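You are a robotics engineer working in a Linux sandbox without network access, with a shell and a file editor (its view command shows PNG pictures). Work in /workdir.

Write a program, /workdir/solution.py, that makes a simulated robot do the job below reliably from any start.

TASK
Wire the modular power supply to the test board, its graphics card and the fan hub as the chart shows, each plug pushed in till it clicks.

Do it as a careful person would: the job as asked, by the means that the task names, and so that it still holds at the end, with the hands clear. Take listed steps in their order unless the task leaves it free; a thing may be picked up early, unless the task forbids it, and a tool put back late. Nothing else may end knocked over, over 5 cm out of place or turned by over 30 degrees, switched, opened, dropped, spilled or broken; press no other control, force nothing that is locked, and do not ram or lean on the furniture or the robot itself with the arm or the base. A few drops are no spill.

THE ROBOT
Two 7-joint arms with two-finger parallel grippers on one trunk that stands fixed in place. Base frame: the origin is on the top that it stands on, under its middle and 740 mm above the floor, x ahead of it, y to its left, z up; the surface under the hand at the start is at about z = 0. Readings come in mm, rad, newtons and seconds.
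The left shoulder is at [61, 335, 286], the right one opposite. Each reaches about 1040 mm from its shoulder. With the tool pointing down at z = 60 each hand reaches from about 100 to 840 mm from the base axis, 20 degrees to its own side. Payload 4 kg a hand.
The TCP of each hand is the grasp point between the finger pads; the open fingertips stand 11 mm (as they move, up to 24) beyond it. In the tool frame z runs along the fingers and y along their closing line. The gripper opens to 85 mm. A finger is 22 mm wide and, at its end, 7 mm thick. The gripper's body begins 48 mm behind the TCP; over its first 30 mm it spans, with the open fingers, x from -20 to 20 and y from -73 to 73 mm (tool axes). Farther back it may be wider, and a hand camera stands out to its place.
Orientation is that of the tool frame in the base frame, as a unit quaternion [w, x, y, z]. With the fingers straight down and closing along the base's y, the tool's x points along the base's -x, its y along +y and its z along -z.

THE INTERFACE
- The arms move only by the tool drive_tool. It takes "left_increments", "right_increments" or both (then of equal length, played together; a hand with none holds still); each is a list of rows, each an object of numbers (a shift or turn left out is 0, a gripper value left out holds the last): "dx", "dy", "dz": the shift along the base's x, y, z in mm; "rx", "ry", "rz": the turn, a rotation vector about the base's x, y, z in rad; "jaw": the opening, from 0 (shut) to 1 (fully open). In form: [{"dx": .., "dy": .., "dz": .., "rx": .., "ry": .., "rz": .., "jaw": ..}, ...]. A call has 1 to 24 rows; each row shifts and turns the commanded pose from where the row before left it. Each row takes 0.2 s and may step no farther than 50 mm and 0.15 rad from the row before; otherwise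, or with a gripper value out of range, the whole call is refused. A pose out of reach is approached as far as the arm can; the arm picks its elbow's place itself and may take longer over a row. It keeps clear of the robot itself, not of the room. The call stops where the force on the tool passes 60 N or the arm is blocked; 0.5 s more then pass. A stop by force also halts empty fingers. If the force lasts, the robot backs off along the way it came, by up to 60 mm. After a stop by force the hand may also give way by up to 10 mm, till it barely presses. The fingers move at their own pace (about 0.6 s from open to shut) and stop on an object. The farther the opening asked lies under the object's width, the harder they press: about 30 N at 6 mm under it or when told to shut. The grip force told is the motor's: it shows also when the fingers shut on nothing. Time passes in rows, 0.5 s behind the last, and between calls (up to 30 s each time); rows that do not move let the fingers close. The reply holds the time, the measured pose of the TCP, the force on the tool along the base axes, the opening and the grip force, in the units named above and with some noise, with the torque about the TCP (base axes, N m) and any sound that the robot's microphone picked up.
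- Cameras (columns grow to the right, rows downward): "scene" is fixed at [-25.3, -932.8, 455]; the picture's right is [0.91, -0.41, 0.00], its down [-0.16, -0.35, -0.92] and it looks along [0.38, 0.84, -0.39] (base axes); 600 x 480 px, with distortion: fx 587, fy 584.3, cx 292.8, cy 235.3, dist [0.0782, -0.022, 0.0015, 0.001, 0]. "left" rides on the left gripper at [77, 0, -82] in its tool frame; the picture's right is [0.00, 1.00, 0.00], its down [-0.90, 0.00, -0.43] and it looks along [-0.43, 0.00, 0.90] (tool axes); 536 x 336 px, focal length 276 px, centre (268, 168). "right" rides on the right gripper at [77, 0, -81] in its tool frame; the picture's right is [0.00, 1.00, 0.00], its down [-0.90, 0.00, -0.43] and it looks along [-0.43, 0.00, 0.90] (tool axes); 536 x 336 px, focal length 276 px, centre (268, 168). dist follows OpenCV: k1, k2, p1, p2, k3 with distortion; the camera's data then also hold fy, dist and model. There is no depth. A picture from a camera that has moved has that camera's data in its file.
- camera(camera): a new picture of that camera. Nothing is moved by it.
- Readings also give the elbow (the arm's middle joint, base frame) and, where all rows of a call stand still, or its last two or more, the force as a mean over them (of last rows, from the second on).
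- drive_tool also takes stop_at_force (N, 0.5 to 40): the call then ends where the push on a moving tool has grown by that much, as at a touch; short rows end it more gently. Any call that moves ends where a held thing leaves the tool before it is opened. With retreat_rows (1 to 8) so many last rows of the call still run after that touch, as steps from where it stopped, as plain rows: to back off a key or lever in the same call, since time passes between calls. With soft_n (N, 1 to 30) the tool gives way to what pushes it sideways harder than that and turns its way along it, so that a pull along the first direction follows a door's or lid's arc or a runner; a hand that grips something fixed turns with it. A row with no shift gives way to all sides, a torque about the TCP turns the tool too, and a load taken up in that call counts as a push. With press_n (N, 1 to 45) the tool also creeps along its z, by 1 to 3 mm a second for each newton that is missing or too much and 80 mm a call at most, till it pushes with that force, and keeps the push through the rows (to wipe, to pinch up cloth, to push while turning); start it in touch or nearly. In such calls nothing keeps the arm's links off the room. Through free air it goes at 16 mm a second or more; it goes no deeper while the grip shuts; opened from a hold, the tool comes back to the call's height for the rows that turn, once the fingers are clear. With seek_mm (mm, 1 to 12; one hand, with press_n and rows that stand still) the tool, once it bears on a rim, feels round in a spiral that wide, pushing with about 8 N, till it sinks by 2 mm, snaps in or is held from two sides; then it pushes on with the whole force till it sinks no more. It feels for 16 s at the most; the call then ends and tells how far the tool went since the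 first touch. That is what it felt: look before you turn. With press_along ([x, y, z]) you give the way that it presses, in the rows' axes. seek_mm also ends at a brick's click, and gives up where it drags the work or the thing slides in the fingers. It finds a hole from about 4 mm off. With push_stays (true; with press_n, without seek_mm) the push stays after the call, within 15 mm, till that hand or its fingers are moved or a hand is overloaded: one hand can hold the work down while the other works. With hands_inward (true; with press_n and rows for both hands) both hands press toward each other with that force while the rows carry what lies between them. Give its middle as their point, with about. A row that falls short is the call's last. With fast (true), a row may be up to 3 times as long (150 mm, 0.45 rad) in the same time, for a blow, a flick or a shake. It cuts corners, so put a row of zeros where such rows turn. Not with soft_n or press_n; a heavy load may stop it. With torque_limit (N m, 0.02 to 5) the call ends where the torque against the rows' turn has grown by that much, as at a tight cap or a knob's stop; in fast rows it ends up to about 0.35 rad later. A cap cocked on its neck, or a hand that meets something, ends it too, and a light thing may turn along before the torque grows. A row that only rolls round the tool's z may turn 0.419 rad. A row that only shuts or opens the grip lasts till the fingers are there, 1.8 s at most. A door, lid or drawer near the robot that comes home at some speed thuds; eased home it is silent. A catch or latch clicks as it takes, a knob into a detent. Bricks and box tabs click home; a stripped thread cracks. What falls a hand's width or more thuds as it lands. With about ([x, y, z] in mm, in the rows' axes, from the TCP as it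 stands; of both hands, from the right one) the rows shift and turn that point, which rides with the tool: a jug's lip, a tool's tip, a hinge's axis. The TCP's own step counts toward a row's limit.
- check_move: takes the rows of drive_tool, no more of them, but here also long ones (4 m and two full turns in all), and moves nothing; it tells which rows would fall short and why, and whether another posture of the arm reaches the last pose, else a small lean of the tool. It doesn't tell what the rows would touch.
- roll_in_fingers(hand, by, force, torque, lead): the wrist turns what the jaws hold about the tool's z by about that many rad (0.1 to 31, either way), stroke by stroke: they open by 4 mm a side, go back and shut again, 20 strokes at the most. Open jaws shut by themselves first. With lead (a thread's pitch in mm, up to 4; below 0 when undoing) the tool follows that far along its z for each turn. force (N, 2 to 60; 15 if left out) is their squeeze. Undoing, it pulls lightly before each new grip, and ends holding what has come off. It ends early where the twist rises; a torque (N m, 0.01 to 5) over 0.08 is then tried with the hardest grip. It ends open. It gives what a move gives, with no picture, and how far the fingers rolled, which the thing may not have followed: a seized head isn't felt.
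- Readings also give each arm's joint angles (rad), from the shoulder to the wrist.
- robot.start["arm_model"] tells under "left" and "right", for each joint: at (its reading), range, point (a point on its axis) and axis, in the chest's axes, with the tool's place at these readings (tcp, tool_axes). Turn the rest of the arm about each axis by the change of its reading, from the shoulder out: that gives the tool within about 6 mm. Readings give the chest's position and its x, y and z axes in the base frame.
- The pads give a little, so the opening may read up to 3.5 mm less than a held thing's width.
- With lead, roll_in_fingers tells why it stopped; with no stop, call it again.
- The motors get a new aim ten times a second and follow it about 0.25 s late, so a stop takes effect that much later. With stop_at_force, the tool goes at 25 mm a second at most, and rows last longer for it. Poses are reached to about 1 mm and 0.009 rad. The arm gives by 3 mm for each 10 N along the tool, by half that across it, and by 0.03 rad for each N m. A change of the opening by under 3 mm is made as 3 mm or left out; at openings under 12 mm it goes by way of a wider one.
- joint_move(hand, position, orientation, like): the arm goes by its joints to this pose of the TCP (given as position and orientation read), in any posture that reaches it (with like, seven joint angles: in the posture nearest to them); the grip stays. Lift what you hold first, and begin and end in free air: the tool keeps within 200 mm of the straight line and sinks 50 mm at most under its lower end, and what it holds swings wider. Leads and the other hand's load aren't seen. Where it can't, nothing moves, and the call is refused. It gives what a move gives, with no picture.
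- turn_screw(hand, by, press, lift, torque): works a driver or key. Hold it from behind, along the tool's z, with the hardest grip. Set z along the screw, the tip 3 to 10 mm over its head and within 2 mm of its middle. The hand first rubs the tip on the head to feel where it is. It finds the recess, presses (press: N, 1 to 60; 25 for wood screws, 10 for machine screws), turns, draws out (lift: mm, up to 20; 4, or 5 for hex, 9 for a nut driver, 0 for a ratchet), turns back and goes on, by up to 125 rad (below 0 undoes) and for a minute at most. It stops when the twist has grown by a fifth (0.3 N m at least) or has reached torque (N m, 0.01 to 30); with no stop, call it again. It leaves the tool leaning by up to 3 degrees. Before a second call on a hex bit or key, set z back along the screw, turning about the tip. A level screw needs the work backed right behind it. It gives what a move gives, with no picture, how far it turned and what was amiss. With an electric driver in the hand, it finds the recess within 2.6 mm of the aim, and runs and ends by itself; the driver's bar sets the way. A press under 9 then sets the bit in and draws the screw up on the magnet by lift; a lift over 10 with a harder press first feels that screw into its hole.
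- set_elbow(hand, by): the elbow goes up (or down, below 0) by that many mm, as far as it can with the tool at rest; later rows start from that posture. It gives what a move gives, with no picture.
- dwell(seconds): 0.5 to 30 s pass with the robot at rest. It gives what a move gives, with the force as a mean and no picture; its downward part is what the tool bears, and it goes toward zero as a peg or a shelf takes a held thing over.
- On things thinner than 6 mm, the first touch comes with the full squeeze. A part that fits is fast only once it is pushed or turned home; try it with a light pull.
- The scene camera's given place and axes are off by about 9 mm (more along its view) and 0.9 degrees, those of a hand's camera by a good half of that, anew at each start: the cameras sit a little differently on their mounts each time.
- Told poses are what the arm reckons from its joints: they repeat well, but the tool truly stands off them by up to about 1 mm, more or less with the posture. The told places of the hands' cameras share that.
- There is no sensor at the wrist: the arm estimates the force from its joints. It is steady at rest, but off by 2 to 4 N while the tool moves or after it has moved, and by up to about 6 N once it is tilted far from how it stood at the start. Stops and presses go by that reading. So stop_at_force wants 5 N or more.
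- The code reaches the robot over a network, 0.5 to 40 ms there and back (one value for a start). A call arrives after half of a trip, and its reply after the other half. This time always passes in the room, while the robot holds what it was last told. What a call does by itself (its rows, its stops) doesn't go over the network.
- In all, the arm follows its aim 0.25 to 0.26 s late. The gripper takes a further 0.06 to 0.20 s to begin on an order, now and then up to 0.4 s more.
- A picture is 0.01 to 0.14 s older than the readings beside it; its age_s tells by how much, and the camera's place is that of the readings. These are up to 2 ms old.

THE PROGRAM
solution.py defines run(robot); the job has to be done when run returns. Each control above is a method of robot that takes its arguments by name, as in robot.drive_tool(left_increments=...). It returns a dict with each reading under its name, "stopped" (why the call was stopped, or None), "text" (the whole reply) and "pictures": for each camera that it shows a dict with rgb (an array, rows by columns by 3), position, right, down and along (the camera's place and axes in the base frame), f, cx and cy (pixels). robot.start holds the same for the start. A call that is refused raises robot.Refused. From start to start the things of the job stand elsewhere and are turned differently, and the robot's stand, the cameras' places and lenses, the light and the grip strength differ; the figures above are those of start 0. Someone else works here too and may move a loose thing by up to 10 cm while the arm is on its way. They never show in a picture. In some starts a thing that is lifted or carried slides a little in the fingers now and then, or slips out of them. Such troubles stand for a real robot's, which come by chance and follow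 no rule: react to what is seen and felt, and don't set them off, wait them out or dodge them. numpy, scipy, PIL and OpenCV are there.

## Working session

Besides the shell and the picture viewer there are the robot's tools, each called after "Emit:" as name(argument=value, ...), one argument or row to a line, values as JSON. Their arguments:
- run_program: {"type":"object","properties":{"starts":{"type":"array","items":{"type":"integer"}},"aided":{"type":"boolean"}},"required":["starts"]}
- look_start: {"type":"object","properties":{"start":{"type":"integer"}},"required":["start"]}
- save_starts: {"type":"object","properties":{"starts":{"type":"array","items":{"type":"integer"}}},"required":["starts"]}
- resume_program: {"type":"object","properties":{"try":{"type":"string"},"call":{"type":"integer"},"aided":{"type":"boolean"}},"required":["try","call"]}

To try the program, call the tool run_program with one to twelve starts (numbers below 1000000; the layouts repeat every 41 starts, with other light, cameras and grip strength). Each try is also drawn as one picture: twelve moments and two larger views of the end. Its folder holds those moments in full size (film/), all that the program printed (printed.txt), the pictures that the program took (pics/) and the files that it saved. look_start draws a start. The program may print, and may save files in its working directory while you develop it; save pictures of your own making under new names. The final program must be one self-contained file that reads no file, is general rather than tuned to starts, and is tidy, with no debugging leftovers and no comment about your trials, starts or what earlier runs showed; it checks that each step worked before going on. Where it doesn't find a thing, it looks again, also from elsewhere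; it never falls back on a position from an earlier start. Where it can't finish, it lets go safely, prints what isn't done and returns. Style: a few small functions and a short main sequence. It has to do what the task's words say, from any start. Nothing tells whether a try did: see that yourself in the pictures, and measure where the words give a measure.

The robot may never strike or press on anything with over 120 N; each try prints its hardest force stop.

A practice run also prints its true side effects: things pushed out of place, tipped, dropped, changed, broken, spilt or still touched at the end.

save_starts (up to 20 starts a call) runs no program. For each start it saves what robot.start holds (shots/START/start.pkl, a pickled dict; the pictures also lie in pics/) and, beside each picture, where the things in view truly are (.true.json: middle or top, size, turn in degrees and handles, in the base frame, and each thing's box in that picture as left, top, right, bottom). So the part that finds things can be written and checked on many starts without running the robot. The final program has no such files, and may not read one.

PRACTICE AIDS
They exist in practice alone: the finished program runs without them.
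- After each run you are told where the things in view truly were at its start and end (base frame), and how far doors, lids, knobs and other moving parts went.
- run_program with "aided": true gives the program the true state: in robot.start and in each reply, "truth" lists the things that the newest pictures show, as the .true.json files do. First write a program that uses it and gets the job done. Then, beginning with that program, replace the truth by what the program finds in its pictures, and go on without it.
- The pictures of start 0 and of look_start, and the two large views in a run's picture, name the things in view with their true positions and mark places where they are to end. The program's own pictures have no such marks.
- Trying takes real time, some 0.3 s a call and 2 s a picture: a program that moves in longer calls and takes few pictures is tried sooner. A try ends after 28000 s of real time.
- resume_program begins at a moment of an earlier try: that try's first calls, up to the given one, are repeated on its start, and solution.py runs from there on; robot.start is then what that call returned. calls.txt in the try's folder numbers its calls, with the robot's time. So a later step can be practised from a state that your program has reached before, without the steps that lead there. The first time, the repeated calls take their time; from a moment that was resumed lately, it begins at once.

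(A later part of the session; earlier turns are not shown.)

```bash
cd /workdir && cat p5_cell.py p6_plugs.py
```

```text
# ---------------------------------------------------------------- the work cell

UP = (0, 0, 1)
SURROUNDINGS = {(name, colour): Shape(carried(inv(T), fixture.parts), 2, 35 if name == 'test board' else 45)
                for name, fixture in FIXTURES.items() for colour, T in fixture.sockets.items()}


class Cell:
    """The robot and what it knows of the things around it."""

    def __init__(self, robot):
        self.robot, self.last, self.sounds = robot, robot.start, []
        self.things, self.seated, self.keep_out = {}, {}, [(pose(), UNSEEN)]
        self.left, self.right = self.arms = Arm(self, 'left'), Arm(self, 'right')

    def call(self, what, **arguments):
        try:
            self.last = getattr(self.robot, what)(**arguments)
        except self.robot.Refused as reason:
            raise Trouble(f'a move was refused: {reason}')
        self.sounds.append(str(self.last.get('heard', '')))
        return self.last

    def heard(self, sound, since):
        return sum(sounds.count(sound) for sounds in self.sounds[since:])

    def known(self, arms=None, fixtures=True):
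        """The poses and boxes of what the cameras are expected to show."""
        hands = [(arm.tool, hand_parts(arm.width)) for arm in arms or self.arms]
        return hands + [*self.seated.values()] + [*self.things.values()] * fixtures

    def clearance(self, points, table=True):
        """The distance from points to the table, the things on it and the robot's mast."""
        x, y, z = np.moveaxis(points, -1, 0)
        mast = np.stack([40 - 0.35 * (np.clip(z, 100, 700) - 100), 0 * y, np.minimum(z, 700)], -1)
        gaps = np.minimum(z if table else np.inf, norm(points - mast, axis=-1) - 45)
        for T, parts in [*self.things.values(), *self.seated.values(), *self.keep_out]:
            gaps = np.minimum(gaps, parts_gap(points @ inv(T)[:3, :3].T + inv(T)[:3, 3], parts))
        return gaps

    def hidden(self, point, eyes, arm):
        """From which eyes a known thing or the arm's hand covers the point."""
        ways = (eyes - point).astype('f')
        return np.any([ray_hits(apply(inv(T), point), ways @ T[:3, :3], part) < 1 for T, parts in self.known([arm]) for part in parts], 0)

    def take_turn(self, point):
        """The arm on the side of a point, with the other one out of its way."""
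        arm = self.left if point[1] > 0 else self.right
        arm.other.retire()
        return arm

    def socket(self, job):
        return self.things[job.fixture][0] @ FIXTURES[job.fixture].sockets[job.colour]


def parts_gap(points, parts):
    low, high = np.array([(part.low, part.high) for part in parts], 'f').transpose(1, 2, 0)
    out = [np.maximum(low[k] - points[..., k, None].astype('f'), points[..., k, None].astype('f') - high[k]) for k in range(3)]
    return (np.sqrt(sum(np.maximum(k, 0) ** 2 for k in out)) + np.minimum(np.maximum(np.maximum(out[0], out[1]), out[2]), 0)).min(-1)


def quality(shape, views, T):
    """The shares of a shape's edges and colours that the views bear out."""
    edges, colours, rims, faces = sum(view.score(shape, T[None, None], 0) for view in views).ravel()
    return edges / (rims + 20), colours / (faces + 20)


def calibrate(arm, targets):
    """Takes pictures from above, and finds from them the colour of the mat and, by the fingers, how the camera truly sits."""
    shots = [(arm.look(np.array(target), 400, UP), arm.tool) for target in targets]
    arm.tint = np.median([mat_tint(view.picture['rgb']) for view, _ in shots], 0)
    seeds = nudge(random.normal(size=(400, 6)) * [4, 4, 6, 0, 0, 0], np.zeros(3))
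    fingers, _ = fit(Shape(pads(arm.width), 2), [View(view.picture, arm.lens, arm.tint) for view, _ in shots], seeds,
                     [1, 1, 1, 0.2, 0.2, 0.2], fading(1.5, 24), straying(pose(), [6, 6, 6, 0.4, 0.4, 0.4]))
    arm.lens = inv(fingers[0]) @ arm.lens
    return [View(view.picture, tool @ arm.lens, arm.tint, [(tool, hand_parts(85))]) for view, tool in shots]


def survey(cell):
    """Finds the fixtures and the chart from above, and gives each arm a place to wait at."""
    views = [view for arm in cell.arms for view in calibrate(arm, [(300, 130 * arm.side, 0), (380, 220 * arm.side, 0), (300, 330 * arm.side, 0)])]
    shape, grid = Shape(BENCH, 20), np.mgrid[280:700:25, -400:150:25, 0:1].reshape(3, -1).T
    bench = fit(shape, views, pose(grid), [1, 1, 0, 0, 0, 0.3], fading(12, 12), most=4)[0][0]
    print('bench', six(bench), np.round(quality(shape, views, bench), 2))  # dbg
    if quality(shape, views, bench)[1] < 0.2:
        raise Trouble('the power supply and the test board were not found')
    seeds = bench @ nudge(random.uniform(-1, 1, (1500, 6)) * [60, 70, 0, 0, 0, 12] + [0, 305, 0, 0, 0, 0], np.zeros(3))
    chart = fit(Shape(CHART_FOOT, 8), views, seeds, [1, 3, 0, 0, 0, 0.4], fading(6, 12), most=6)[0][0]
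    cell.things = {name: (bench @ fixture.place, fixture.parts) for name, fixture in FIXTURES.items()}
    cell.things['chart'], cell.keep_out = (chart @ CHART_LEAN, CHART), [(bench, WALLS)]
    for arm in cell.arms:
        waits = [arm.plan([pose([250, y * arm.side, 400], turn('ZY', 0, 180))]) for y in ((430, 400) if arm.side > 0 else (580, 550))]
        arm.rest = min(waits, key=lambda wait: wait[0])[1][0]
        arm.retire()


def measure_fixture(cell, job):
    """Looks at the job's socket from close by and corrects the pose of its fixture. Returns the views."""
    socket, (T, parts) = cell.socket(job), cell.things[job.fixture]
    arm, shape = cell.take_turn(socket[:3, 3]), Shape(parts, 2 if job.fixture == 'fan hub' else 5)
    ways = unit(UP - 1.3 * socket[:3, 0]) + [(0, -0.35, 0), (0, 0.35, 0)] - 0.5 * socket[2, 0] * socket[:3, 2]
    shots = [(arm.look(socket[:3, 3], 170, way), cell.known(fixtures=False)) for way in ways]
    views = [view.among(rest) for view, rest in shots]
    seeds = T @ nudge(random.normal(size=(100, 6)) * [4, 4, 0, 0, 0, 0.5], np.zeros(3))
    found = fit(shape, views, seeds, [1, 1, 0, 0, 0, 0.3], fading(2, 14), straying(T, [4, 4, 1, 1, 1, 0.4]), most=4)[0][0]
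    print(' fixture', job.fixture, six(found), six(inv(T) @ found), np.round(quality(shape, views, found), 2))  # dbg
    cell.things[job.fixture] = found, parts
    return [view.among(rest + [*cell.things.values()]) for view, rest in shots]


def locate_socket(job, arm, view):
    """Where the job's socket appears to be in a view, in which the arm holds a plug before it."""
    socket = arm.cell.socket(job)
    view = view.among(arm.cell.known(fixtures=False) + [(arm.plug, plug_parts(job.colour))])
    seeds = socket @ pose(random.normal(size=(150, 3)) * 2)
    return fit(SURROUNDINGS[job.fixture, job.colour], [view], seeds, [1, 1, 1, 0, 0, 0], fading(1, 10), straying(socket, [1.5] * 6, [view]), most=3)[0][0]


# ---------------------------------------------------------------- finding plugs

PLUGS = {colour: Shape(plug_parts(colour), 2 if colour != 'black' else 2.5) for colour in WIDTH}
CORNERS = {colour: [p for part in plug_parts(colour) for p in itertools.product(*zip(part.low, part.high))] for colour in WIDTH}
HEART = np.array([-3., 0, 1])


def spots(cell, colour, views, low, high, step):
    """The points between two corners at which the views agree best on a lump of a plug's colour."""
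    def votes(what, blur):
        evidence, seen = np.array([view.glance(what, points, blur) for view in views]).transpose(1, 0, 2)
        return ((evidence + 1) * seen).sum(0) / np.maximum(seen.sum(0), 2)
    points = np.mgrid[tuple(slice(a, b, step) for a, b in zip(low, high))].reshape(3, -1).T.astype(float)
    points = points[votes(colour, 4.5) > 0.65 + 0.003 * points[:, 2]]
    points, found = points[cell.clearance(points) > 1], []
    worth = votes(colour, 4.5) - 0.3 * votes(colour, 10 + WIDTH[colour] / 2) - 0.004 * points[:, 2]
    if colour == 'white':  # So much else is white that its yellow lead must show beside it.
        worth += 2 * np.minimum(votes(STRANDS[colour], 14), 0.5)
    while len(points) and len(found) < 8:
        near = norm(points - points[worth.argmax()], axis=1) < 14 + WIDTH[colour] / 2
        found.append(points[near & (worth > worth.max() - 0.2)].mean(0))
        points, worth = points[~near], worth[~near]
    return found


def fit_plug(colour, views, spot):
    """The pose of the plug at a spot, however it lies. One that seems to hover just over the table is set down on it."""
    shape, n = PLUGS[colour], 1500
    axes = np.concatenate([Rot.random(n // 2, random).as_matrix(), turn('ZYX', *(random.normal(size=(3, n // 2)) * [[500], [10], [20]]))])
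    seeds = pose(spot + random.normal(size=(n, 3)) * 2, axes) @ pose(-HEART)
    height = lambda poses: apply(poses, CORNERS[colour])[..., 2].min(-1)
    sunk = lambda poses: 4 * np.minimum(height(poses) + 0.5, 0) ** 2
    spread = [1, 1, 1, 4, 4, 2 + 30 / WIDTH[colour]]
    best = fit(shape, views, seeds, spread, fading(2.2, 10), sunk, most=40, keep=4)[0][0]
    flips = [nudge(np.array([0, 0, 0, roll, 0, 0.]), np.zeros(3)) @ pose([-3.5 * (end > 0), 0, 0], turn('z', end)) for roll in (0, 90, 180, 270) for end in (0, 180)]
    P = fit(shape, views, best @ flips, spread, fading(1.2, 14), sunk, keep=8)[0][0]
    sight = np.mean([view.camera[:3, 3] for view in views], 0) - P[:3, 3]
    return P, pose(-sight / sight[2] * height(P) * (height(P) < 3)) @ P


def plugs_near(arm, colour, spot, most, strict):
    """Looks closely at a spot and at the plugs around it. Returns their poses and the views."""
    views, aims, found = [], [], []
    for _ in range(3):
        aims.append(spot)
        views.append(arm.look(spot, 165, (-0.3, 0.3 * arm.side, 1)))
        views.append(arm.look(spot, 165, UP, views[-1:]))
        points = spots(arm.cell, colour, views, np.maximum(aims[0] - [90, 90, 40], [70, -1e3, 4]), aims[0] + [90, 90, 30], 3)[:most + 1]
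        spot = next((point for point in points[:most] if norm(aims - point, axis=1).min() > 35), None)
        if spot is None:
            break
    for point in points:
        seen, P = fit_plug(colour, views, point)
        edges, colours = quality(PLUGS[colour], views, seen)
        note('plug', colour, P, round(seen[2, 3] - P[2, 3], 1), round(edges, 2), round(colours, 2))  # dbg
        if edges > 0.15 and colours > strict and all(norm(change(P, other)[0]) > 12 for other in found):
            found.append(P)
            if len(found) == most:
                break
    return found, views


def find_plugs(cell, job):
    """Searches for the lead's loose plugs, where it is expected first and then over the whole table."""
    job.views, visited = [], [(0, 0, 0)]
    for middle in (job.near, job.near + random.normal(size=3) * [60, 60, 0], (300, -330, 0), (300, 330, 0), (330, 0, 0)):
        arm = cell.take_turn(middle)
        with suppress(Trouble):
            job.views = job.views[-4:] + [arm.look(np.array(middle), 370, (0, 0.3 * side, 1)) for side in (arm.side, -arm.side)]
            fresh = [spot for spot in spots(cell, job.colour, job.views, (90, -650, 6), (640, 650, 130), 5) if norm(visited - spot, axis=1).min() > 50
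                     and (job.anchor is None or norm(spot - job.anchor[:3, 3]) < LEAD[job.colour])]
            for spot in fresh[:2]:
                note('spot', job.colour, pose(spot))  # dbg
                visited.append(spot)
                found, views = plugs_near(cell.take_turn(spot), job.colour, spot, 2 if job.anchor is None else 1, 0.6 * 0.6 ** job.vain_searches)
                if found:
                    return found, views
    job.vain_searches += 1
    raise Trouble(f'no loose {job.colour} plug was found')


def refit(colour, views, P, doubt):
    """The pose of a plug that is expected at P, give or take `doubt`. A single view must make a strong case for a large change."""
    def search(doubt):
        seeds = P @ nudge(random.normal(size=(800, 6)) * doubt * np.linspace(0, 2, 800)[:, None], HEART)
        poses, worths = fit(PLUGS[colour], views, seeds, np.minimum(doubt, [1, 1, 1, 4, 4, 3]), fading(max(1, doubt[2] / 3), 14), straying(P, doubt, views), most=10)
        return poses[0], worths[0]
    (close, worth), (far, more) = search(np.minimum(doubt, [0.6, 0.6, 0.6, 1.5, 1.5, 1.5])), search(np.array(doubt))
    found = far if more > worth + 18 * (len(views) == 1) else close
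    note('refit', colour, found, six(inv(P) @ found), round(worth), round(more), np.round(quality(PLUGS[colour], views, found), 2))  # dbg
    return found


def trace(cell, colour, views, P):
    """Points 10 mm apart along a lead, from the back of its plug on."""
    bends, n = np.zeros((9, 3)), 800
    for spread in (0.15, 0.12, 0.08, 0.06, 0.04, 0.03):
        tried = bends + random.normal(size=(n, 9, 3)) * spread * random.random((n, 1, 1))
        points = apply(P, [-13., 0, 0]) + 10 * np.cumsum(unit(np.cumsum(tried, 1) - P[:3, 0]), 1)
        evidence, seen = np.array([view.glance(STRANDS[colour], points.reshape(-1, 3), 15 * spread + 1) for view in views]).transpose(1, 0, 2)
        worth = ((evidence + 0.6) * seen).sum(0).reshape(n, 9) - 10 * (tried ** 2).sum(2) + 0.3 * np.minimum(cell.clearance(points) - 2, 0)
        bends = tried[(best := np.argsort(-worth.sum(1)))[:15]].mean(0)
    borne_out = (evidence * seen).sum(0).reshape(n, 9)[best[0]] > -1.1
    return points[best[0]][:np.argmin([*(borne_out[1:] | borne_out[:-1]), False]) + 1]


def plug_in_socket(job, views):
    """The pose of a plug that is seen in the job's socket, by the lead that comes out of it; else None."""
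    near = straying(job.socket @ ahead(-4), [2.5, 0.7, 0.7, 1.5, 3, 1.5])
    penalty = lambda poses: near(poses) + 10 * np.maximum((inv(job.socket) @ poses)[..., 0, 3], 0) ** 2
    P = fit(PLUGS[job.colour], views, [job.socket @ ahead(x) for x in np.arange(-8, 0, 0.5)], [1, 0.7, 0.7, 1, 2, 1], fading(0.6, 8), penalty, most=4)[0][0]
    evidence, seen = np.array([view.glance(STRANDS[job.colour], apply(P, np.mgrid[-44:-28:2, -2:3:2, 0:1].reshape(3, -1).T), 1.5) for view in views]).transpose(1, 0, 2)
    sign = np.where(seen, evidence, -0.7).mean() + 2 * quality(PLUGS[job.colour], views, P)[0]
    print('  in socket?', round(float(sign), 2), six(inv(job.socket) @ P))  # dbg
    return P if sign > -0.2 else None
```

```bash
cd /workdir && cat p7_plan.py
```

```text
# ---------------------------------------------------------------- choosing grips and ways

PLAY = 7
HALF_TURN = pose(axes=turn('z', 180))


def leaning(lean, roll=0):
    """A tool that points down at a plug's latch, leant towards its lead and rolled about it."""
    return pose(axes=turn('XYX', roll, -lean, 180))


def finger_points(width):
    """Points on the fingers, both shut on that width and open around it."""
    pad = [(x, y, z) for x in (-11, -5.5, 0, 5.5, 11) for y in (0.5, PLAY + 7) for z in (0, 7, 16, 27)]
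    link = [(x * side, PLAY + y, z) for side in (-1, 1) for x, y, z in ((8, 15, 9), (8, 15, 22), (14, 22, 38), (14, 0, 38), (14, 24, 52))]
    return np.array([(x, side * (width / 2 + y), tip(width) - z) for x, y, z in pad + link for side in (-1, 1)])


def grip_table(colour, kind):
    """Tool poses in a plug's frame that hold it by the sides of its body, by the sides of its nose, or flat by its nose and latch."""
    half, nose, stiff = WIDTH[colour] / 2, NOSE[colour], colour == 'black'
    (rear, front), high, width, frame = {'body': ((-13, 0), 5, 2 * half, pose()), 'nose': ((2, 9.5), nose, 2 * half - 2.8, pose()),
                                         'flat': ((2, 8), 3.5, nose + 8.6, pose([0, 0, 4.3 - nose / 2], turn('x', 90)))}[kind]
    face = np.mgrid[rear + 0.25:front:0.5, 0:1, -high + 0.25:high:0.5].reshape(3, -1).T
    spared, table = np.mgrid[-28:2.1, 0:1, -high - 1:high + 1.1].reshape(3, -1).T, []
    for lean, aside, deep in itertools.product(range(-180, 180, 10), np.arange(-10.5, 11, 1.5), range(10)):
        G = ahead((rear + front) / 2) @ leaning(lean) @ pose([aside, 0, deep - tip(width)])
        under = lambda points, rim: ((np.abs((local := apply(inv(G), points))[:, 0]) < 11 - rim) & (local[:, 2] < tip(width) - rim)).sum() / 4
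        area = under(face, 0.6)
        if area > 15 and (kind == 'body' or not under(spared, 0)):
            weak = (40 + 30 * stiff) / np.sqrt(area) + abs(aside) / 20 + 12 * stiff * max(0, 1 - abs(lean - 90) / 35)
            table.append(Record(pose=frame @ G, width=width, kind=kind, lean=lean, weak=weak))
    return table


GRIPS = {(colour, kind): grip_table(colour, kind) for colour in WIDTH for kind in ('body', 'nose', 'flat')}


def lead_grips(colour, P, lead, k):
    """Grips on the k-th point of a lead, and the pose that its plug takes when the lead runs straight from there."""
    way, width = unit(lead[k - 1] - lead[k + 1]), WIRE[colour]
    side = unit(np.cross(UP, way))
    straight = pose(lead[k] + (23 + 10 * k) * way, Rot.align_vectors([way], [P[:3, 0]])[0].as_matrix() @ P[:3, :3])
    frame = inv(straight) @ pose(lead[k], np.c_[way, side, np.cross(way, side)])
    return [Record(pose=frame @ leaning(lean, roll) @ pose([0, 0, deep - tip(width)]), width=width, kind='lead', lean=lean, weak=k + 16 / deep + abs(roll) / 20)
            for lean in range(-45, 46, 15) for roll in (-20, 0, 20) for deep in (2, 4, 7, 11)], straight


def grip_costs(cell, grips, P, margin=0.4):
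    """How badly each grip points or crowds the things around a plug at P."""
    tools, costs = P @ np.array([grip.pose for grip in grips]), np.full(len(grips), float(BLOCKED))
    some = tools[:, 2, 2] < margin / 20 - 0.32
    gaps = cell.clearance(apply(tools[some], finger_points(grips[0].width))).min(1)
    costs[some] = crowding(gaps - margin, 4) / 3 + BLOCKED * (gaps < margin) + 3 * (1 + tools[some, 2, 2])
    return costs


def blinds(grip):
    """Whether the hand's camera, with this grip, cannot see both the plug's nose and the socket before it."""
    x, _, z = apply(grip, [77., 0, -82])
    return not 22 < abs(np.degrees(np.arctan2(-x, z)) % 360 - 90) < 85


def best_grips(cell, grips, *poses):
    """For each lean the grip that does best at all these poses of the plug, with the camera on either side."""
    costs, best = sum(grip_costs(cell, grips, P) for P in poses) + [grip.weak for grip in grips], {}
    for k in np.argsort(costs)[:(costs < BLOCKED).sum()]:
        best.setdefault(grips[k].lean, k)
    return [Record(**{**vars(grips[k]), 'pose': G, 'cost': costs[k] + 7 * (grips[k].kind == 'body' and blinds(G))})
            for k in list(best.values())[:10] for G in (grips[k].pose, grips[k].pose @ HALF_TURN)]


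def rolled(P, offset, play):
    """The poses that jaws can roll a plug into by at most `play` degrees, if they meet its sides or, with an offset of 90 degrees, its faces."""
    roll = (np.degrees(np.arctan2(P[2, 1], P[2, 2])) + offset + 90) % 180 - 90
    if abs(P[2, 0]) > 0.85:
        return [P]
    return [P @ pose(axes=turn('x', jaws - roll)) for jaws in 3 * np.unique(np.round(np.clip([-18, 0, 18, roll * (abs(roll) > 18)], roll - play, roll + play) / 3)) if abs(jaws) < 62]


def route(cell, start, goal):
    """Plug poses from a start to a goal, over the things and the leads between them."""
    for height in range(min(55 + 20 * len(cell.seated), 135), 220, 25):
        a, b = (raised(P, max(0, height - P[2, 3])) for P in (start, goal))
        if cell.clearance(np.linspace(a[:3, 3], b[:3, 3], 20)).min() > 30:
            break
    return np.array([P for P, after in ((a, start), (b, goal)) if P[2, 3] > after[2, 3] + 5] + [goal])


def approach(cell, P, socket):
    return np.array([P, *route(cell, P, socket @ ahead(-32)), socket])


def strain(job, poses):
    """A cost for plug poses that would pull at the lead's other end, given that the lead needs room to bend."""
    if job.anchor is None:
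        return np.zeros(len(poses))
    bend = 7.5 * WIRE[job.colour]
    return crowding(LEAD[job.colour] + 10 - 2 * bend - norm(apply(poses, [-bend, 0, 0]) - apply(job.anchor, [-bend, 0, 0]), axis=-1), 70)


def poised(tool, gap):
    """Where a hand comes from to take something that lies: partly from behind and mostly from above."""
    return pose(gap * unit([0, 0, 2.] - tool[:3, 2])) @ tool


def hands_apart(first, second):
    """The gap between two hands with these grips on one plug."""
    balls = [apply(grip.pose, HAND_BALLS[:, :3]) for grip in (first, second)]
    fingers = apply(inv(first.pose) @ second.pose, finger_points(second.width))
    return min((norm(balls[0][:, None] - balls[1], axis=-1) - HAND_BALLS[:, 3:] - HAND_BALLS[:, 3]).min() / 2,
               *(parts_gap(fingers, hand_parts(first.width + play)).min() for play in (0, 2 * PLAY)))


def socket_grips(cell, job):
    """The grips that suit the job's socket, each with the effort that it takes either arm to bring it there."""
    takes = best_grips(cell, GRIPS[job.colour, 'body'], job.socket)
    for take in takes:
        take.efforts = {arm: arm.plan([job.socket @ ahead(x) @ take.pose for x in (-32, 0)], None, [arm.other.rest])[0] for arm in cell.arms}
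    return takes


def take_costs(job, taker, grip):
    """What it costs an arm to take a plug that is held by this grip with each of the grips that suit the socket."""
    gaps = np.array([hands_apart(grip, take) for take in job.takes])
    costs = [take.cost + take.efforts[taker] / (1 + (take.efforts[taker] < BLOCKED)) for take in job.takes]
    return costs + crowding(gaps - 1.5, 12 if grip.kind == 'lead' else 4) / 2 + BLOCKED * (gaps < 1.5)


def standoff(tool):
    """Where a hand waits before it takes a plug from the other one."""
    return tool @ pose([22, 0, -60])


def plan_direct(job, arm, grip, P, q):
    """The cost of taking the held plug from P straight into the socket."""
    cost = grip_costs(arm.cell, [grip], job.socket @ ahead(-3), -3)[0]
    if grip.kind != 'body' or cost >= BLOCKED:
        return BLOCKED
    return cost + arm.plan(between(*approach(arm.cell, P, job.socket) @ grip.pose), q, [arm.other.rest])[0]


def plan_handover(job, giver, grip, P, q, tries=20):
    """The best place and grip for the other hand to take the plug over and bring it to the socket."""
    cell, taker, n = giver.cell, giver.other, 30000
    takes, best = take_costs(job, taker, grip), Record(cost=BLOCKED)
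    if grip.kind == 'body' or takes.min() >= BLOCKED:
        return best
    which = random.choice(np.flatnonzero(takes < BLOCKED), n)
    twists = Rot.from_rotvec(random.normal(size=(n, 3)) * random.uniform(0.3, 1.3, (n, 1))) * Rot.from_rotvec(random.random((n, 1)) * change(P, job.socket)[1])
    places = pose((P[:3, 3] + job.socket[:3, 3]) / 2 * [1, 1, 0] + random.uniform([-160, -200, 90], [120, 200, 220], (n, 3)), twists.as_matrix() @ P[:3, :3])
    gives, tools = places @ grip.pose, places @ np.array([take.pose for take in job.takes])[which]
    detour = (angle(places, P) + angle(places, job.socket) - angle(P, job.socket)) * WIRE[job.colour]
    costs = (takes[which] + detour / 3 + BLOCKED * (detour > 24) + strain(job, places)
             + sum(norm(places[:, :3, 3] - T[:3, 3], axis=1) for T in (P, job.socket)) / 100 + 2 * angle(P, job.socket)
             + 8 * (np.maximum(gives[:, 2, 2] + 0.7, 0) + np.maximum(tools[:, 2, 2] + 0.7, 0) + np.abs(tools[:, 2, 1]) / 2) + 6 * (tools[:, 2, 0] < 0))
    wrists = [apply(T, [0, 0, -HAND]) for T in (gives, tools)]
    costs += crowding((wrists[1] - wrists[0])[:, 1] * taker.side, 250) + sum(arm.stretch(wrist) for arm, wrist in zip((giver, taker), wrists))
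    few = np.argsort(costs)[:3000]
    costs[few] += crowding(cell.clearance(places[few, :3, 3]) - 45, 50)
    for k in few[np.argsort(costs[few] + giver.roughly(gives[few]) + taker.roughly(standoff(tools[few])))[:tries]]:
        cost, chain = giver.plan(between(P @ grip.pose, *route(cell, P, places[k]) @ grip.pose), q, [taker.rest])
        if costs[k] + cost < best.cost:
            path = [standoff(tools[k]), tools[k]] + between(*approach(cell, places[k], job.socket) @ job.takes[which[k]].pose)
            more, postures = taker.plan(path, None, [chain[-1], chain[-1], giver.rest])
            if costs[k] + cost + more < best.cost:
                best = Record(cost=costs[k] + cost + more, place=places[k], tool=tools[k], posture=postures[0])
    return best


def clutter(views, points):
    """The share of points that something loose lies on."""
    evidence, seen = np.array([view.glance('wire', points.reshape(-1, 3), 0) for view in views]).transpose(1, 0, 2)
    return np.clip(np.where(seen, evidence, 0.3).min(0), 0, 1).reshape(points.shape[:-1]).mean(-1)


def holds(cell, job, plug, views):
    """The ways to hold a plug: what the grip is for, the plug's pose once it is held, and the grips."""
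    for P in rolled(plug, 90, 30):
        yield 'handover', P, best_grips(cell, GRIPS[job.colour, 'flat'], P)
    for P in rolled(plug, 0, 75 * NOSE[job.colour] / WIDTH[job.colour] * (job.colour != 'black')):
        yield 'socket', P, best_grips(cell, GRIPS[job.colour, 'body'], P, job.socket)
        yield 'handover', P, best_grips(cell, GRIPS[job.colour, 'nose'], P)
        yield 'table', P, best_grips(cell, GRIPS[job.colour, 'body'], P)[:6]
    lead = trace(cell, job.colour, views, plug)
    for k in range(1, min(len(lead) - 1, 7)):
        grips, P = lead_grips(job.colour, plug, lead, k)
        yield 'lead', P, best_grips(cell, grips, P)[:8]


def pick_options(cell, job, plug, views):
    """The grips on a plug that either arm can reach, with their costs."""
    for use, P, grips in holds(cell, job, plug, views):
        onward = approach(cell, P, job.socket) if use == 'socket' else np.array([P, raised(P, 80)])
        for grip, arm in itertools.product(grips, cell.arms):
            tool = P @ grip.pose
            if arm.roughly(tool[None])[0] < BLOCKED:
                effort, chain = arm.plan([poised(tool, 60), tool] + between(*onward @ grip.pose), None, [arm.other.rest])
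                landing = [(x, side * (grip.width / 2 + y), tip(grip.width)) for x in (-10, -5, 0, 5, 10) for y in (4, 9, 14) for side in (-1, 1)]
                cost = (grip.cost + 40 * clutter(views, apply(tool, landing)) + norm(change(plug, job.socket)[0]) / 8 + 25 * angle(P, plug)
                        + (use == 'socket') * (20 + WIDTH[job.colour] / 2) * abs(P[2, 0] - job.socket[2, 0])
                        + sum(4 + 10 * (way == (arm.name, grip.lean)) for kind, way in job.tried if kind == grip.kind))
                if effort < BLOCKED:
                    yield Record(use=use, cost=cost, effort=effort, arm=arm, grip=grip, plug=plug, held=P, postures=chain)


def plan_pick(cell, job, plugs, views):
    """Which plug to take, with which hand, grip and posture."""
    options, best = [option for plug in plugs for option in pick_options(cell, job, plug, views)], Record(total=np.inf)
    stiff = 15 * (job.colour == 'black')
    for (use, extra), arm in itertools.product((('socket', 0), ('handover', 0), ('lead', 10 + stiff), ('table', 85)), cell.arms):
        for option in sorted((option for option in options if option.use == use and option.arm is arm), key=lambda option: option.cost + option.effort)[:5]:
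            if option.cost + extra + 15 * (use in ('handover', 'lead')) < best.total:
                start = (job, arm, option.grip, option.held, option.postures[1])
                onward = 10 * (arm.side * job.home[1] < 0) if use == 'table' else plan_direct(*start) if use == 'socket' else plan_handover(*start).cost
                option.total = option.cost + option.effort / 2 + extra + onward
                print('  option', use, arm.name, option.grip.lean, option.grip.pose[:3, 0].round(1), round(option.grip.pose[0, 3]), round(option.cost, 1), round(option.effort, 1), round(option.total, 1))  # dbg
                best = min(best, option, key=lambda option: option.total)
    if not options:
        raise Trouble(f'no hand can get at the {job.colour} plug')
    return best


def retake_costs(job, cell, places):
    """A rough cost of taking a plug from each place again, even if it comes to lie a little turned.

    For an upright socket it is taken by its nose, and best by the arm that its latch is to face."""
    level = pose(places[:, :3, 3] * [1, 1, 0] + [0, 0, 5.3], turn('z', np.degrees(np.arctan2(places[:, 1, 0], places[:, 0, 0]))))
    roomiest, upright = level[cell.clearance(level[:, :3, 3], table=False).argmax()], job.socket[2, 0] < -0.5
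    grips = best_grips(cell, GRIPS[job.colour, 'nose'], roomiest) if upright else best_grips(cell, GRIPS[job.colour, 'body'], roomiest, job.socket)
    costs = [np.full(len(level), 70)]
    for grip in grips[:12]:
        turned = [level @ pose(axes=turn('z', yaw)) for yaw in (0, -8, 12)]
        fingers = [grip_costs(cell, [grip] * len(P), P) for P in turned]
        for arm in cell.arms:
            exact, *others = [arm.roughly(P @ grip.pose) + cost for P, cost in zip(turned, fingers)]
            onward = 40 * max(0, -arm.side * job.socket[1, 2]) if upright else arm.roughly((job.socket @ grip.pose)[None])
            costs.append(exact + np.minimum(others, 30).sum(0) / 3 + onward + grip.cost / 2)
    return np.min(costs, 0) + 2 * angle(level, job.socket)


def plan_lay_down(job, arm):
    """Tool poses that bring the held plug to a free place on the table, where it is easy to take again.

    A stiff lead lets it lie only where it points away from the hinge, the point at which the lead bends."""
    cell, P, n = arm.cell, arm.plug, 30000
    tilts = random.uniform([0, -20, -180], [360, 50, 180], (n, 3)) * np.c_[np.ones(n), np.repeat(random.random((n, 1)) < 0.5, 2, 1)]
    places = pose(random.uniform(np.clip(P[:3, 3] - 280, [130, -540, 0], [600, 540, 0]), np.clip(P[:3, 3] + 280, [130, -540, 0], [600, 540, 0]), (n, 3)), turn('ZYX', *tilts.T))
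    places[:, 2, 3] += 2 - apply(places, np.r_[CORNERS[job.colour], apply(arm.grip.pose, finger_points(arm.grip.width))])[..., 2].min(1)
    costs = (angle(places, P) * (WIRE[job.colour] / 6) ** 2 + norm(places[:, :3, 3] - job.home, axis=1) / 60 + 2 * strain(job, places) + 10 * norm(places[:, 2, :3] - UP, axis=1)
             + 10 * np.maximum((places @ arm.grip.pose)[:, 2, 2] + 0.7, 0) + 4 * crowding(cell.clearance(places[:, :3, 3], table=False) - 30, 50))
    sway = (places[:, :3, 3] - job.hinge) * [1, 1, 0]
    costs += (WIRE[job.colour] / 6) ** 4 * (norm(places[:, :3, 0] - unit(sway), axis=1) + np.maximum(1 - norm(sway, axis=1) / 90, 0))
    places, costs = places[np.argsort(costs)[:1200]], np.sort(costs)[:1200]
    around = places[:, None, :3, 3] * [1, 1, 0] + np.mgrid[-45:46:15, -45:46:15, 3:4].reshape(3, -1).T
    costs += 50 * clutter(job.views, around) + arm.roughly(raised(places @ arm.grip.pose, 40)) + retake_costs(job, cell, places) / (1 + (job.colour != 'black'))
    ways = [np.array([*route(cell, P, raised(places[k], 15)), places[k]]) @ arm.grip.pose for k in np.argsort(costs)[:12]]
    efforts = [arm.plan(between(arm.tool, *way), arm.joints)[0] for way in ways]
    return ways[np.argmin(np.sort(costs)[:12] + efforts)]
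```

```bash
cd /workdir && cat p8_act.py; cat dbg.py x3.py b.sh
```

```text
# ---------------------------------------------------------------- handling plugs

WIRING = (('black', 'power supply'), ('black', 'test board'), ('blue', 'power supply'), ('blue', 'fan hub'),
          ('white', 'test board'), ('white', 'power supply'), ('red', 'test board'), ('red', 'power supply'))
ATTEMPTS = 4
SQUARE, ASKEW, DANGLING = np.array([[2.5, 0.7, 2.5, 1.5, 8, 1.5], [2.5, 1, 2.5, 8, 8, 8], [3, 8, 8, 15, 15, 15]])
HOPS = [(0, 0), (0, 1.8), (0, -1.8), (0, 3.6), (0, -3.6)] + [(y, z) for z in (0, 1.8, -1.8) for y in (2, -2)] + [(0, 5.4), (0, -5.4)]


def depth(job, P):
    """How far a plug's nose reaches past the socket's rim."""
    return (inv(job.socket) @ P)[0, 3] + 9.5


def at_socket(job, P):
    return norm(change(P, job.socket)[0]) < 22 and angle(P, job.socket) < 0.7


def close_on(arm, grip, plug, held):
    """Shuts the jaws on a plug or its lead. They bring it to the pose `held`, unless they catch it by its edges."""
    extra = arm.jaws(0) - grip.width
    if not -4 - 3 * (grip.kind == 'flat') < extra < 4.5:
        arm.jaws(grip.width + 2 * PLAY)
        raise Trouble('the jaws missed the plug')
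    doubt = DANGLING if grip.kind == 'lead' else ASKEW if extra > 0.9 else SQUARE
    arm.grip = Record(pose=inv(plug if doubt is ASKEW else held) @ arm.tool, width=arm.width, kind=grip.kind, doubt=doubt)


def release(arm):
    arm.jaws(arm.grip.width + 2 * PLAY)
    arm.grip = None


def check_hold(arm):
    if arm.width < max(arm.grip.width - 4.5, 1):
        raise Trouble('the plug slipped out of the fingers')


def gauge(job, arm, views, wider=1):
    """Corrects the grip by how the plug is seen to sit in the fingers."""
    check_hold(arm)
    arm.grip.pose = inv(refit(job.colour, views, arm.plug, wider * arm.grip.doubt)) @ arm.tool


def pick(cell, job, plugs, views):
    """Takes one of the plugs, off the table or out of the socket. Returns the arm that holds it."""
    choice = plan_pick(cell, job, plugs, views)
    arm, grip, job.near, job.hinge = choice.arm, choice.grip, choice.plug[:3, 3], apply(choice.plug, [-100, 0, 0])
    print(' pick', choice.use, arm.name, grip.kind, grip.lean, round(grip.pose[0, 3]), six(choice.plug), round(choice.total))  # dbg
    job.tried.append((grip.kind, (arm.name, grip.lean)))
    arm.other.retire()
    arm.jaws(grip.width + 2 * PLAY)
    arm.reach(poised(choice.held @ grip.pose, 60), choice.postures[0])
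    arm.shift(poised(choice.held @ grip.pose, 25))
    seen = refit(job.colour, views := [arm.see()], choice.plug, [0.8, 0.8, 0.4, 2, 2, 2])
    if np.dot(quality(PLUGS[job.colour], views, seen), [4, 1]) < -0.05:
        raise Trouble('the plug is no longer there')
    plug, held = (pose(change(choice.plug, seen)[0]) @ P for P in (choice.plug, choice.held))
    arm.shift(poised(held @ grip.pose, 15))
    arm.ease(held @ grip.pose)
    close_on(arm, grip, plug, held)
    arm.shift(pose(-20 * job.socket[:3, 0] if at_socket(job, plug) else [0, 0, 25 + 25 * (grip.kind == 'lead')]) @ arm.tool, 10)
    check_hold(arm)
    if grip.kind == 'lead':
        gauge(job, arm, [arm.see()])
    return arm


def hand_over(job, giver):
    """Passes the plug to the other hand and returns that arm."""
    taker, plan = giver.other, plan_handover(job, giver, giver.grip, giver.plug, giver.joints, 150)
    if plan.cost >= BLOCKED:
        raise Trouble('the plug must be taken anew')
    print(' handover', round(plan.cost), six(plan.place))  # dbg
    giver.follow(*route(giver.cell, giver.plug, plan.place) @ giver.grip.pose)
    check_hold(giver)
    taker.jaws(WIDTH[job.colour] + 3 * PLAY)
    taker.reach(standoff(plan.tool), plan.posture)
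    for gap in (25, 12):
        gauge(job, giver, [giver.see(), taker.see()])
        costs = take_costs(job, taker, giver.grip) + [15 * angle(giver.plug @ take.pose, plan.tool) for take in job.takes]
        if costs.min() >= BLOCKED:
            raise Trouble('the plug has turned in the fingers')
        take, P = job.takes[np.argmin(costs)], giver.plug
        taker.shift(P @ take.pose @ back(gap))
    print('  take', take.lean, take.pose[:3, 0].round(1), round(hands_apart(giver.grip, take), 1))  # dbg
    away = P @ ahead(12 * (giver.grip.kind != 'lead')) @ giver.grip.pose @ back(20)
    taker.ease(P @ take.pose)
    close_on(taker, take, P, P)
    release(giver)
    giver.shift(away)
    giver.withdraw()
    giver.retire()
    check_hold(taker)
    return taker


def bring(job, arm):
    """Carries the held plug before its socket."""
    _, *way, last = approach(arm.cell, arm.plug, job.socket) @ arm.grip.pose
    arm.follow(*way, then=[last])


def line_up(job, arm, helped):
    """Measures how the held plug stands to the socket; if `helped`, also from the side with the other hand's camera."""
    socket, views = job.socket, [arm.see()]
    side = socket[:3, 1] * np.sign(socket[:3, 1] @ (arm.other.shoulder - socket[:3, 3]))
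    if helped:
        with suppress(Trouble):
            views.append(arm.other.look(apply(socket, [(-38, 0, 0), (-26, 0, 0), (-10, 0, 0), (-1, 0, 0)]), 185, side + 0.2 * socket[:3, 2] + [0, 0, 0.35]))
    sockets = [locate_socket(job, arm, view) for view in views]
    job.socket = sockets[0]
    print('  sockets', *[six(inv(arm.cell.socket(job)) @ T)[:3] for T in sockets])  # dbg
    gauge(job, arm, [view.among(arm.cell.known(), job.socket @ inv(T)) for view, T in zip(views, sockets)], 1 + helped / 2)
    note('ready', job.colour, arm.plug)  # dbg


def unload(arm, idle):
    """Gives way until the hand bears no more than `idle`."""
    for _ in range(8):
        if norm(arm.force - idle) < 4:
            break
        arm.drive([dict(zip(('dx', 'dy', 'dz'), (0.4 * (arm.force - idle)).tolist()))])


def clicked(job, arm):
    return arm.cell.heard('snap', job.since) > 0


def press(job, arm, forces, travel=8, **options):
    """Pushes towards the socket with one force after the other, until the click is heard or the hand has gone too far."""
    start = arm.tool
    for force in forces:
        if not clicked(job, arm) and norm(change(start, arm.tool)[0]) < travel:
            arm.drive([{}] * 7, press_n=force, press_along=job.socket[:3, 0].tolist(), **options)


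def aim(job, arm, deep, y=0, z=0):
    """The tool's pose that puts the plug's nose so deep into the socket, at an offset across it."""
    return job.socket @ pose([deep - 9.5, y, z]) @ arm.grip.pose


def back_off(job, arm, deep):
    arm.shift(pose((deep - depth(job, arm.plug)) * job.socket[:3, 0]) @ arm.tool)


def enter(job, arm):
    """Feels for the socket's rim, and then for its mouth at small offsets. Tells whether the plug's nose went in."""
    arm.shift(aim(job, arm, -9, 4.5))
    arm.shift(aim(job, arm, 8, 4.5), 1.5, 6)
    press(job, arm, [12])
    rim = depth(job, arm.plug)
    print(' rim', round(rim, 1))  # dbg
    for y, z in HOPS * int(abs(rim) < 8):
        check_hold(arm)
        if clicked(job, arm):
            break
        back_off(job, arm, rim - 6)
        for _ in range(2):
            arm.shift(aim(job, arm, rim - 2.5, y, z))
        press(job, arm, [12])
        print(' hop', y, z, round(depth(job, arm.plug) - rim, 1), (inv(job.socket) @ arm.plug)[1:3, 3].round(1))  # dbg
        if 1.5 < depth(job, arm.plug) - rim < 7.5:
            return True
    return clicked(job, arm)


def is_caught(job, arm):
    """Whether the plug's nose sticks in the socket, so that the hand cannot follow a nudge to either side."""
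    check_hold(arm)
    places = []
    for nudge_by in (4, -8, 4):
        arm.drive([dict(zip(('dx', 'dy', 'dz'), (nudge_by / 3 * job.socket[:3, 1]).tolist()))] * 3)
        places.append(arm.tool[:3, 3] @ job.socket[:3, 1])
    print(' caught', round(np.ptp(places), 1))  # dbg
    return np.ptp(places) < 4.2


def push_from_behind(job, arm):
    """Pushes a plug that sticks in its socket home, with the corners of the fingers against the middle of its back."""
    held, wide, rear = inv(job.socket) @ arm.tool, arm.grip.width, np.clip(depth(job, arm.plug), 3, 6) - 22.7
    width, lean = max(wide - 16, WIRE[job.colour] + 2), np.degrees(np.arctan2(held[0, 2], -held[2, 2]))
    tool = leaning(np.clip((lean + 90) % 360 - 90, 10, 170)) @ (HALF_TURN if held[1, 1] > 0 else pose())
    tool = pose([0, 0, 2 * np.sign(tool[2, 2])]) @ tool @ pose([-11 * np.sign(tool[0, 0]), 0, -tip(width)])
    release(arm)
    arm.shift(job.socket @ ahead(rear - 8) @ tool)
    arm.jaws(width)
    idle = arm.force
    arm.shift(job.socket @ ahead(rear - 5) @ tool)
    arm.shift(job.socket @ ahead(-11) @ tool, 1.5, 6)
    d = [(inv(job.socket) @ arm.tool @ inv(tool))[0, 3] + 22.7]  # dbg
    press(job, arm, (20, 27, 33, 39, 45, 45), 14, soft_n=3)
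    print(' wedge', np.round(d + [(inv(job.socket) @ arm.tool @ inv(tool))[0, 3] + 22.7], 1), arm.cell.heard('snap', job.since))  # dbg
    unload(arm, idle)
    arm.jaws(wide + 2 * PLAY)


def insert(job, arm):
    """Finds the socket's mouth with the held plug and pushes the plug in till it clicks."""
    job.since = len(arm.cell.sounds)
    for helped in (False, True, True):
        line_up(job, arm, helped)
        idle = arm.force
        if enter(job, arm):
            press(job, arm, (20, 26, 31), soft_n=3)
            print(' depth', round(depth(job, arm.plug), 1), clicked(job, arm))  # dbg
            unload(arm, idle)
            if clicked(job, arm) or is_caught(job, arm):
                break
        back_off(job, arm, -20)
        arm.shift(aim(job, arm, -20))
    else:
        raise Trouble('the plug did not find the socket')
    if clicked(job, arm):
        release(arm)
    else:
        push_from_behind(job, arm)
    if not clicked(job, arm):
        raise Trouble('the plug did not click')


def lay_down(job, arm):
    job.near = arm.plug[:3, 3]
    check_hold(arm)
    if at_socket(job, arm.plug):
        back_off(job, arm, -20)
    *way, last = plan_lay_down(job, arm)
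    arm.follow(*way)
    job.near = arm.plug[:3, 3]
    print(' laid', six(last @ inv(arm.grip.pose)))  # dbg
    arm.shift(last, 3, 8)


def free_hands(cell, job):
    """Lays down what the hands still hold and brings the arms to their waiting places, the idle one first."""
    for arm in sorted(cell.arms, key=lambda arm: (arm.grip is not None, -arm.width)):
        if arm.grip:
            with suppress(Trouble):
                lay_down(job, arm)
        for attempt in range(3):
            with suppress(Trouble):
                if arm.grip:
                    release(arm)
                if attempt or arm.room(apply(arm.tool, arm.fingers)).min() < 45 or arm.width < 10:
                    arm.jaws(max(arm.width, 25))
                    arm.withdraw()
                arm.retire()
                break


def connect(cell, job):
    """One attempt to put a plug of the job's lead into the job's socket."""
    job.views = measure_fixture(cell, job)
    job.socket = cell.socket(job)
    job.anchor = next((T for (_, colour), (T, _) in cell.seated.items() if colour == job.colour), None)
    job.takes = socket_grips(cell, job)
    stuck = plug_in_socket(job, job.views) if job.since else None
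    if job.anchor is not None and job.attempts == 1:
        job.near = (job.home + job.anchor[:3, 3]) / 2 * [1, 1, 0]
    arm = pick(cell, job, *(find_plugs(cell, job) if stuck is None else ([stuck], job.views)))
    if plan_direct(job, arm, arm.grip, arm.plug, arm.joints) >= BLOCKED:
        arm = hand_over(job, arm)
    bring(job, arm)
    insert(job, arm)
    cell.seated[job.fixture, job.colour] = cell.socket(job), plug_parts(job.colour)
    if job.colour == 'black' and job.anchor is not None:
        cell.keep_out.append((cell.things['power supply'][0], BLACK_LOOP))
    print(f'ok {job.colour[:3]}-{job.fixture[0]}')  # dbg


def find_popped(cell, jobs, count):
    """After plugs were heard coming out, looks into the jobs' sockets in turn till they are found."""
    for job in jobs:
        if count and (seat := cell.seated.pop((job.fixture, job.colour), None)):
            with suppress(Trouble):
                P = plug_in_socket(job, measure_fixture(cell, job))
                if P is None or depth(job, P) < 6:
                    print(f'the {job.colour} plug came out of the {job.fixture}')
                    count, job.near = count - 1, job.socket[:3, 3]
                    continue
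            cell.seated[job.fixture, job.colour] = seat


def attempt(cell, job, jobs):
    since, job.attempts = len(cell.sounds), job.attempts + 1
    print(' JOB', job.colour, job.fixture, job.attempts - 1)  # dbg
    try:
        connect(cell, job)
    except Trouble as trouble:
        print(f'{job.colour} plug, {job.fixture}: {trouble}')
    free_hands(cell, job)
    find_popped(cell, sorted(jobs, key=lambda other: (other.colour != job.colour, other is not job, other.fixture != job.fixture)), cell.heard('pop', since))


def run(robot):
    cell, jobs = Cell(robot), []
    for colour, fixture in WIRING:
        home = np.array([330., 300 if colour in ('white', 'red') else -300, 0])
        jobs.append(Record(colour=colour, fixture=fixture, home=home, near=home, tried=[], attempts=0, vain_searches=0, since=0))
    undone = lambda: [job for job in jobs if (job.fixture, job.colour) not in cell.seated]
    try:
        survey(cell)
        while job := next((job for job in undone() if job.attempts < ATTEMPTS), None):
            attempt(cell, job, jobs)
    except Trouble as trouble:
        print(trouble)
    for job in undone():
        print(f'Not done: the {job.colour} plug is not in the {job.fixture}.')

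import re, pickle, time, traceback, warnings
warnings.filterwarnings('ignore')
class Logger:
    """development wrapper: logs each call, saves pictures with readings and truth"""
    def __init__(self, robot):
        self.r, self.start, self.Refused, self.last, self.n, self.k = robot, robot.start, robot.Refused, robot.start, 0, 0
        self.truth = robot.start.get('truth'); self.alltruth = {}; self.cell = None; self.notes = []
    def refresh(self, cam):
        self.camera(camera=cam); return ''
    def record(self, name, kw, r):
        slim = lambda r: r and {k: v for k, v in r.items() if k not in ('pictures', 'arm_model', 'truth')}
        with open('calls.pkl', 'ab') as f: pickle.dump((self.k, name, kw, slim(self.last), slim(r)), f)
    def state(self):
        c = self.cell
        return c and dict(things=dict(c.things), seated=dict(c.seated), keep_out=list(c.keep_out), lens={a.name: a.lens for a in c.arms}, tint={a.name: a.tint for a in c.arms}, rest={a.name: a.rest for a in c.arms}, grip={a.name: a.grip for a in c.arms}, call=self.k)
    def __getattr__(self, name):
        def f(**kw):
            self.k += 1
            try:
                r = getattr(self.r, name)(**kw)
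            except self.r.Refused as e:
                self.record(name, kw, None); print(f'    #{self.k} REFUSED', name, str(e)[:300]); raise
            if name != 'camera': self.record(name, kw, r)
            if name == 'camera':
                pickle.dump(dict(cam=kw['camera'], pic=r['pictures'][kw['camera']], reading={k: v for k, v in self.last.items() if k not in ('pictures', 'arm_model')}, truth=r.get('truth'), state=self.state()), open(f'snap_{self.n:03d}.pkl', 'wb'))
                self.truth = r.get('truth')
                for nm in {t['name'] for t in self.truth or []}: self.alltruth[nm] = [t for t in self.truth if t['name'] == nm]
                print(f'    #{self.k} snap {self.n} {kw["camera"]}'); self.n += 1
                return r
            self.last = r
            h = kw.get('hand') or ('left' if 'left_increments' in kw else 'right')
            opts = {k: (np.round(v, 2).tolist() if k == 'press_along' else v) for k, v in kw.items() if k not in ('hand', 'position', 'orientation', 'like') and not k.endswith('increments')}
            extra = {k: v for k, v in r.items() if not k.startswith(('left', 'right', 'chest', 'stop', 'hardest')) and k not in ('t', 'text', 'pictures', 'truth')}
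            if name == 'joint_move':
                print(f'    #{self.k} jm', h[0], r['t'], r[h + '_position'], 'e', round(float(norm(np.subtract(r[h + '_position'], kw['position']))), 1), 'q', np.round(r[h + '_joint angles'], 1).tolist(), 'dq', round(float(np.abs(np.subtract(r[h + '_joint angles'], kw['like'])).max()), 2), 'F', r[h + '_contact_force'], 'w', r[h + '_width'], (r['stopped'] or '')[:200], extra or '')
            else:
                print(f'    #{self.k} dr', h[0], r['t'], r[h + '_position'], 'F', r[h + '_contact_force'], 'T', r[h + '_ft_torque'], 'w', r[h + '_width'], r[h + '_gripper_force'], opts or '', (r['stopped'] or '')[:110], extra or '')
            return r
        return f

def six(T): return np.r_[T[:3, 3], np.degrees(Rot.from_matrix(T[:3, :3]).as_rotvec())].round(1)
np.set_printoptions(suppress=True, precision=2, linewidth=200, legacy='1.25')
def note(what, colour, P, *more):
    ts = [t for t in LOG.truth or [] if t['name'].startswith(colour) and 'plug' in t['name']]
    c = apply(P, [-8.8, 0, 1.8]); txt = ''
    if ts:
        t = min(ts, key=lambda t: norm(c - t['centre']))
        txt = f"| truth-est {((t['centre'] - c) @ P[:3, :3]).round(1)} yaw {t['yaw'] + 90} tilt {t['tilt']} z {t['foot_top_z']}"
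    ypr = Rot.from_matrix(P[:3, :3]).as_euler('ZYX', degrees=True).round().astype(int)
    print(' ', what, colour, P[:3, 3].round(1), ypr, *more, txt)
    LOG.notes.append((LOG.n - 1, what, colour, P)); pickle.dump(LOG.notes, open('notes.pkl', 'wb'))
_init = Cell.__init__
def _hook(self, robot):
    _init(self, robot); robot.cell = self
Cell.__init__ = _hook
def restore(robot, state):
    robot.start.setdefault('pictures', {}).update({n: dict(position=[0, 0, 0], right=[1, 0, 0], down=[0, 1, 0], along=[0, 0, 1]) for n in ('left', 'right')})
    cell = Cell(robot); cell.things, cell.seated, cell.keep_out = dict(state['things']), dict(state['seated']), list(state['keep_out'])
    for a in cell.arms:
        a.lens, a.tint, a.rest, a.grip = state['lens'][a.name], state['tint'][a.name], state.get('rest', {}).get(a.name, a.joints), state.get('grip', {}).get(a.name)
    return cell
_run = run
def run(robot):
    global LOG
    import sys
    out = sys.stdout
    sys.stdout = open('log.txt', 'w', buffering=1)
    LOG = Logger(robot)
    try:
        _run(LOG)
    except Exception:
        print(traceback.format_exc())
    sys.stdout.close(); sys.stdout = out
    text = open('log.txt').read()
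    print(text.count('\nok '), 'ok;', text.count("'pop"), 'pops;', '; '.join(re.sub(r'^(...)\w* plug, (.).*?: (the )?', r'\1-\2:', l)[:36] for l in text.split('\n') if l and not l.startswith((' ', 'ok', 'bench', 'Not')))[-300:])
_run0 = run
def run(robot):
    _run0(robot)
    cell = robot.cell
    print(' JOB end check')
    for colour, fixture in WIRING:
        job = Record(colour=colour, fixture=fixture); job.socket = cell.socket(job)
        seat = cell.seated.pop((fixture, colour), None)
        with suppress(Trouble):
            plug_in_socket(job, measure_fixture(cell, job))
        if seat: cell.seated[fixture, colour] = seat
    for arm in cell.arms:
        with suppress(Trouble):
            arm.retire()
./mk.sh p1_head.py p2_arm.py p3_vision.py p4_things.py p5_cell.py p6_plugs.py p7_plan.py p8_act.py "$@" dbg.py
```

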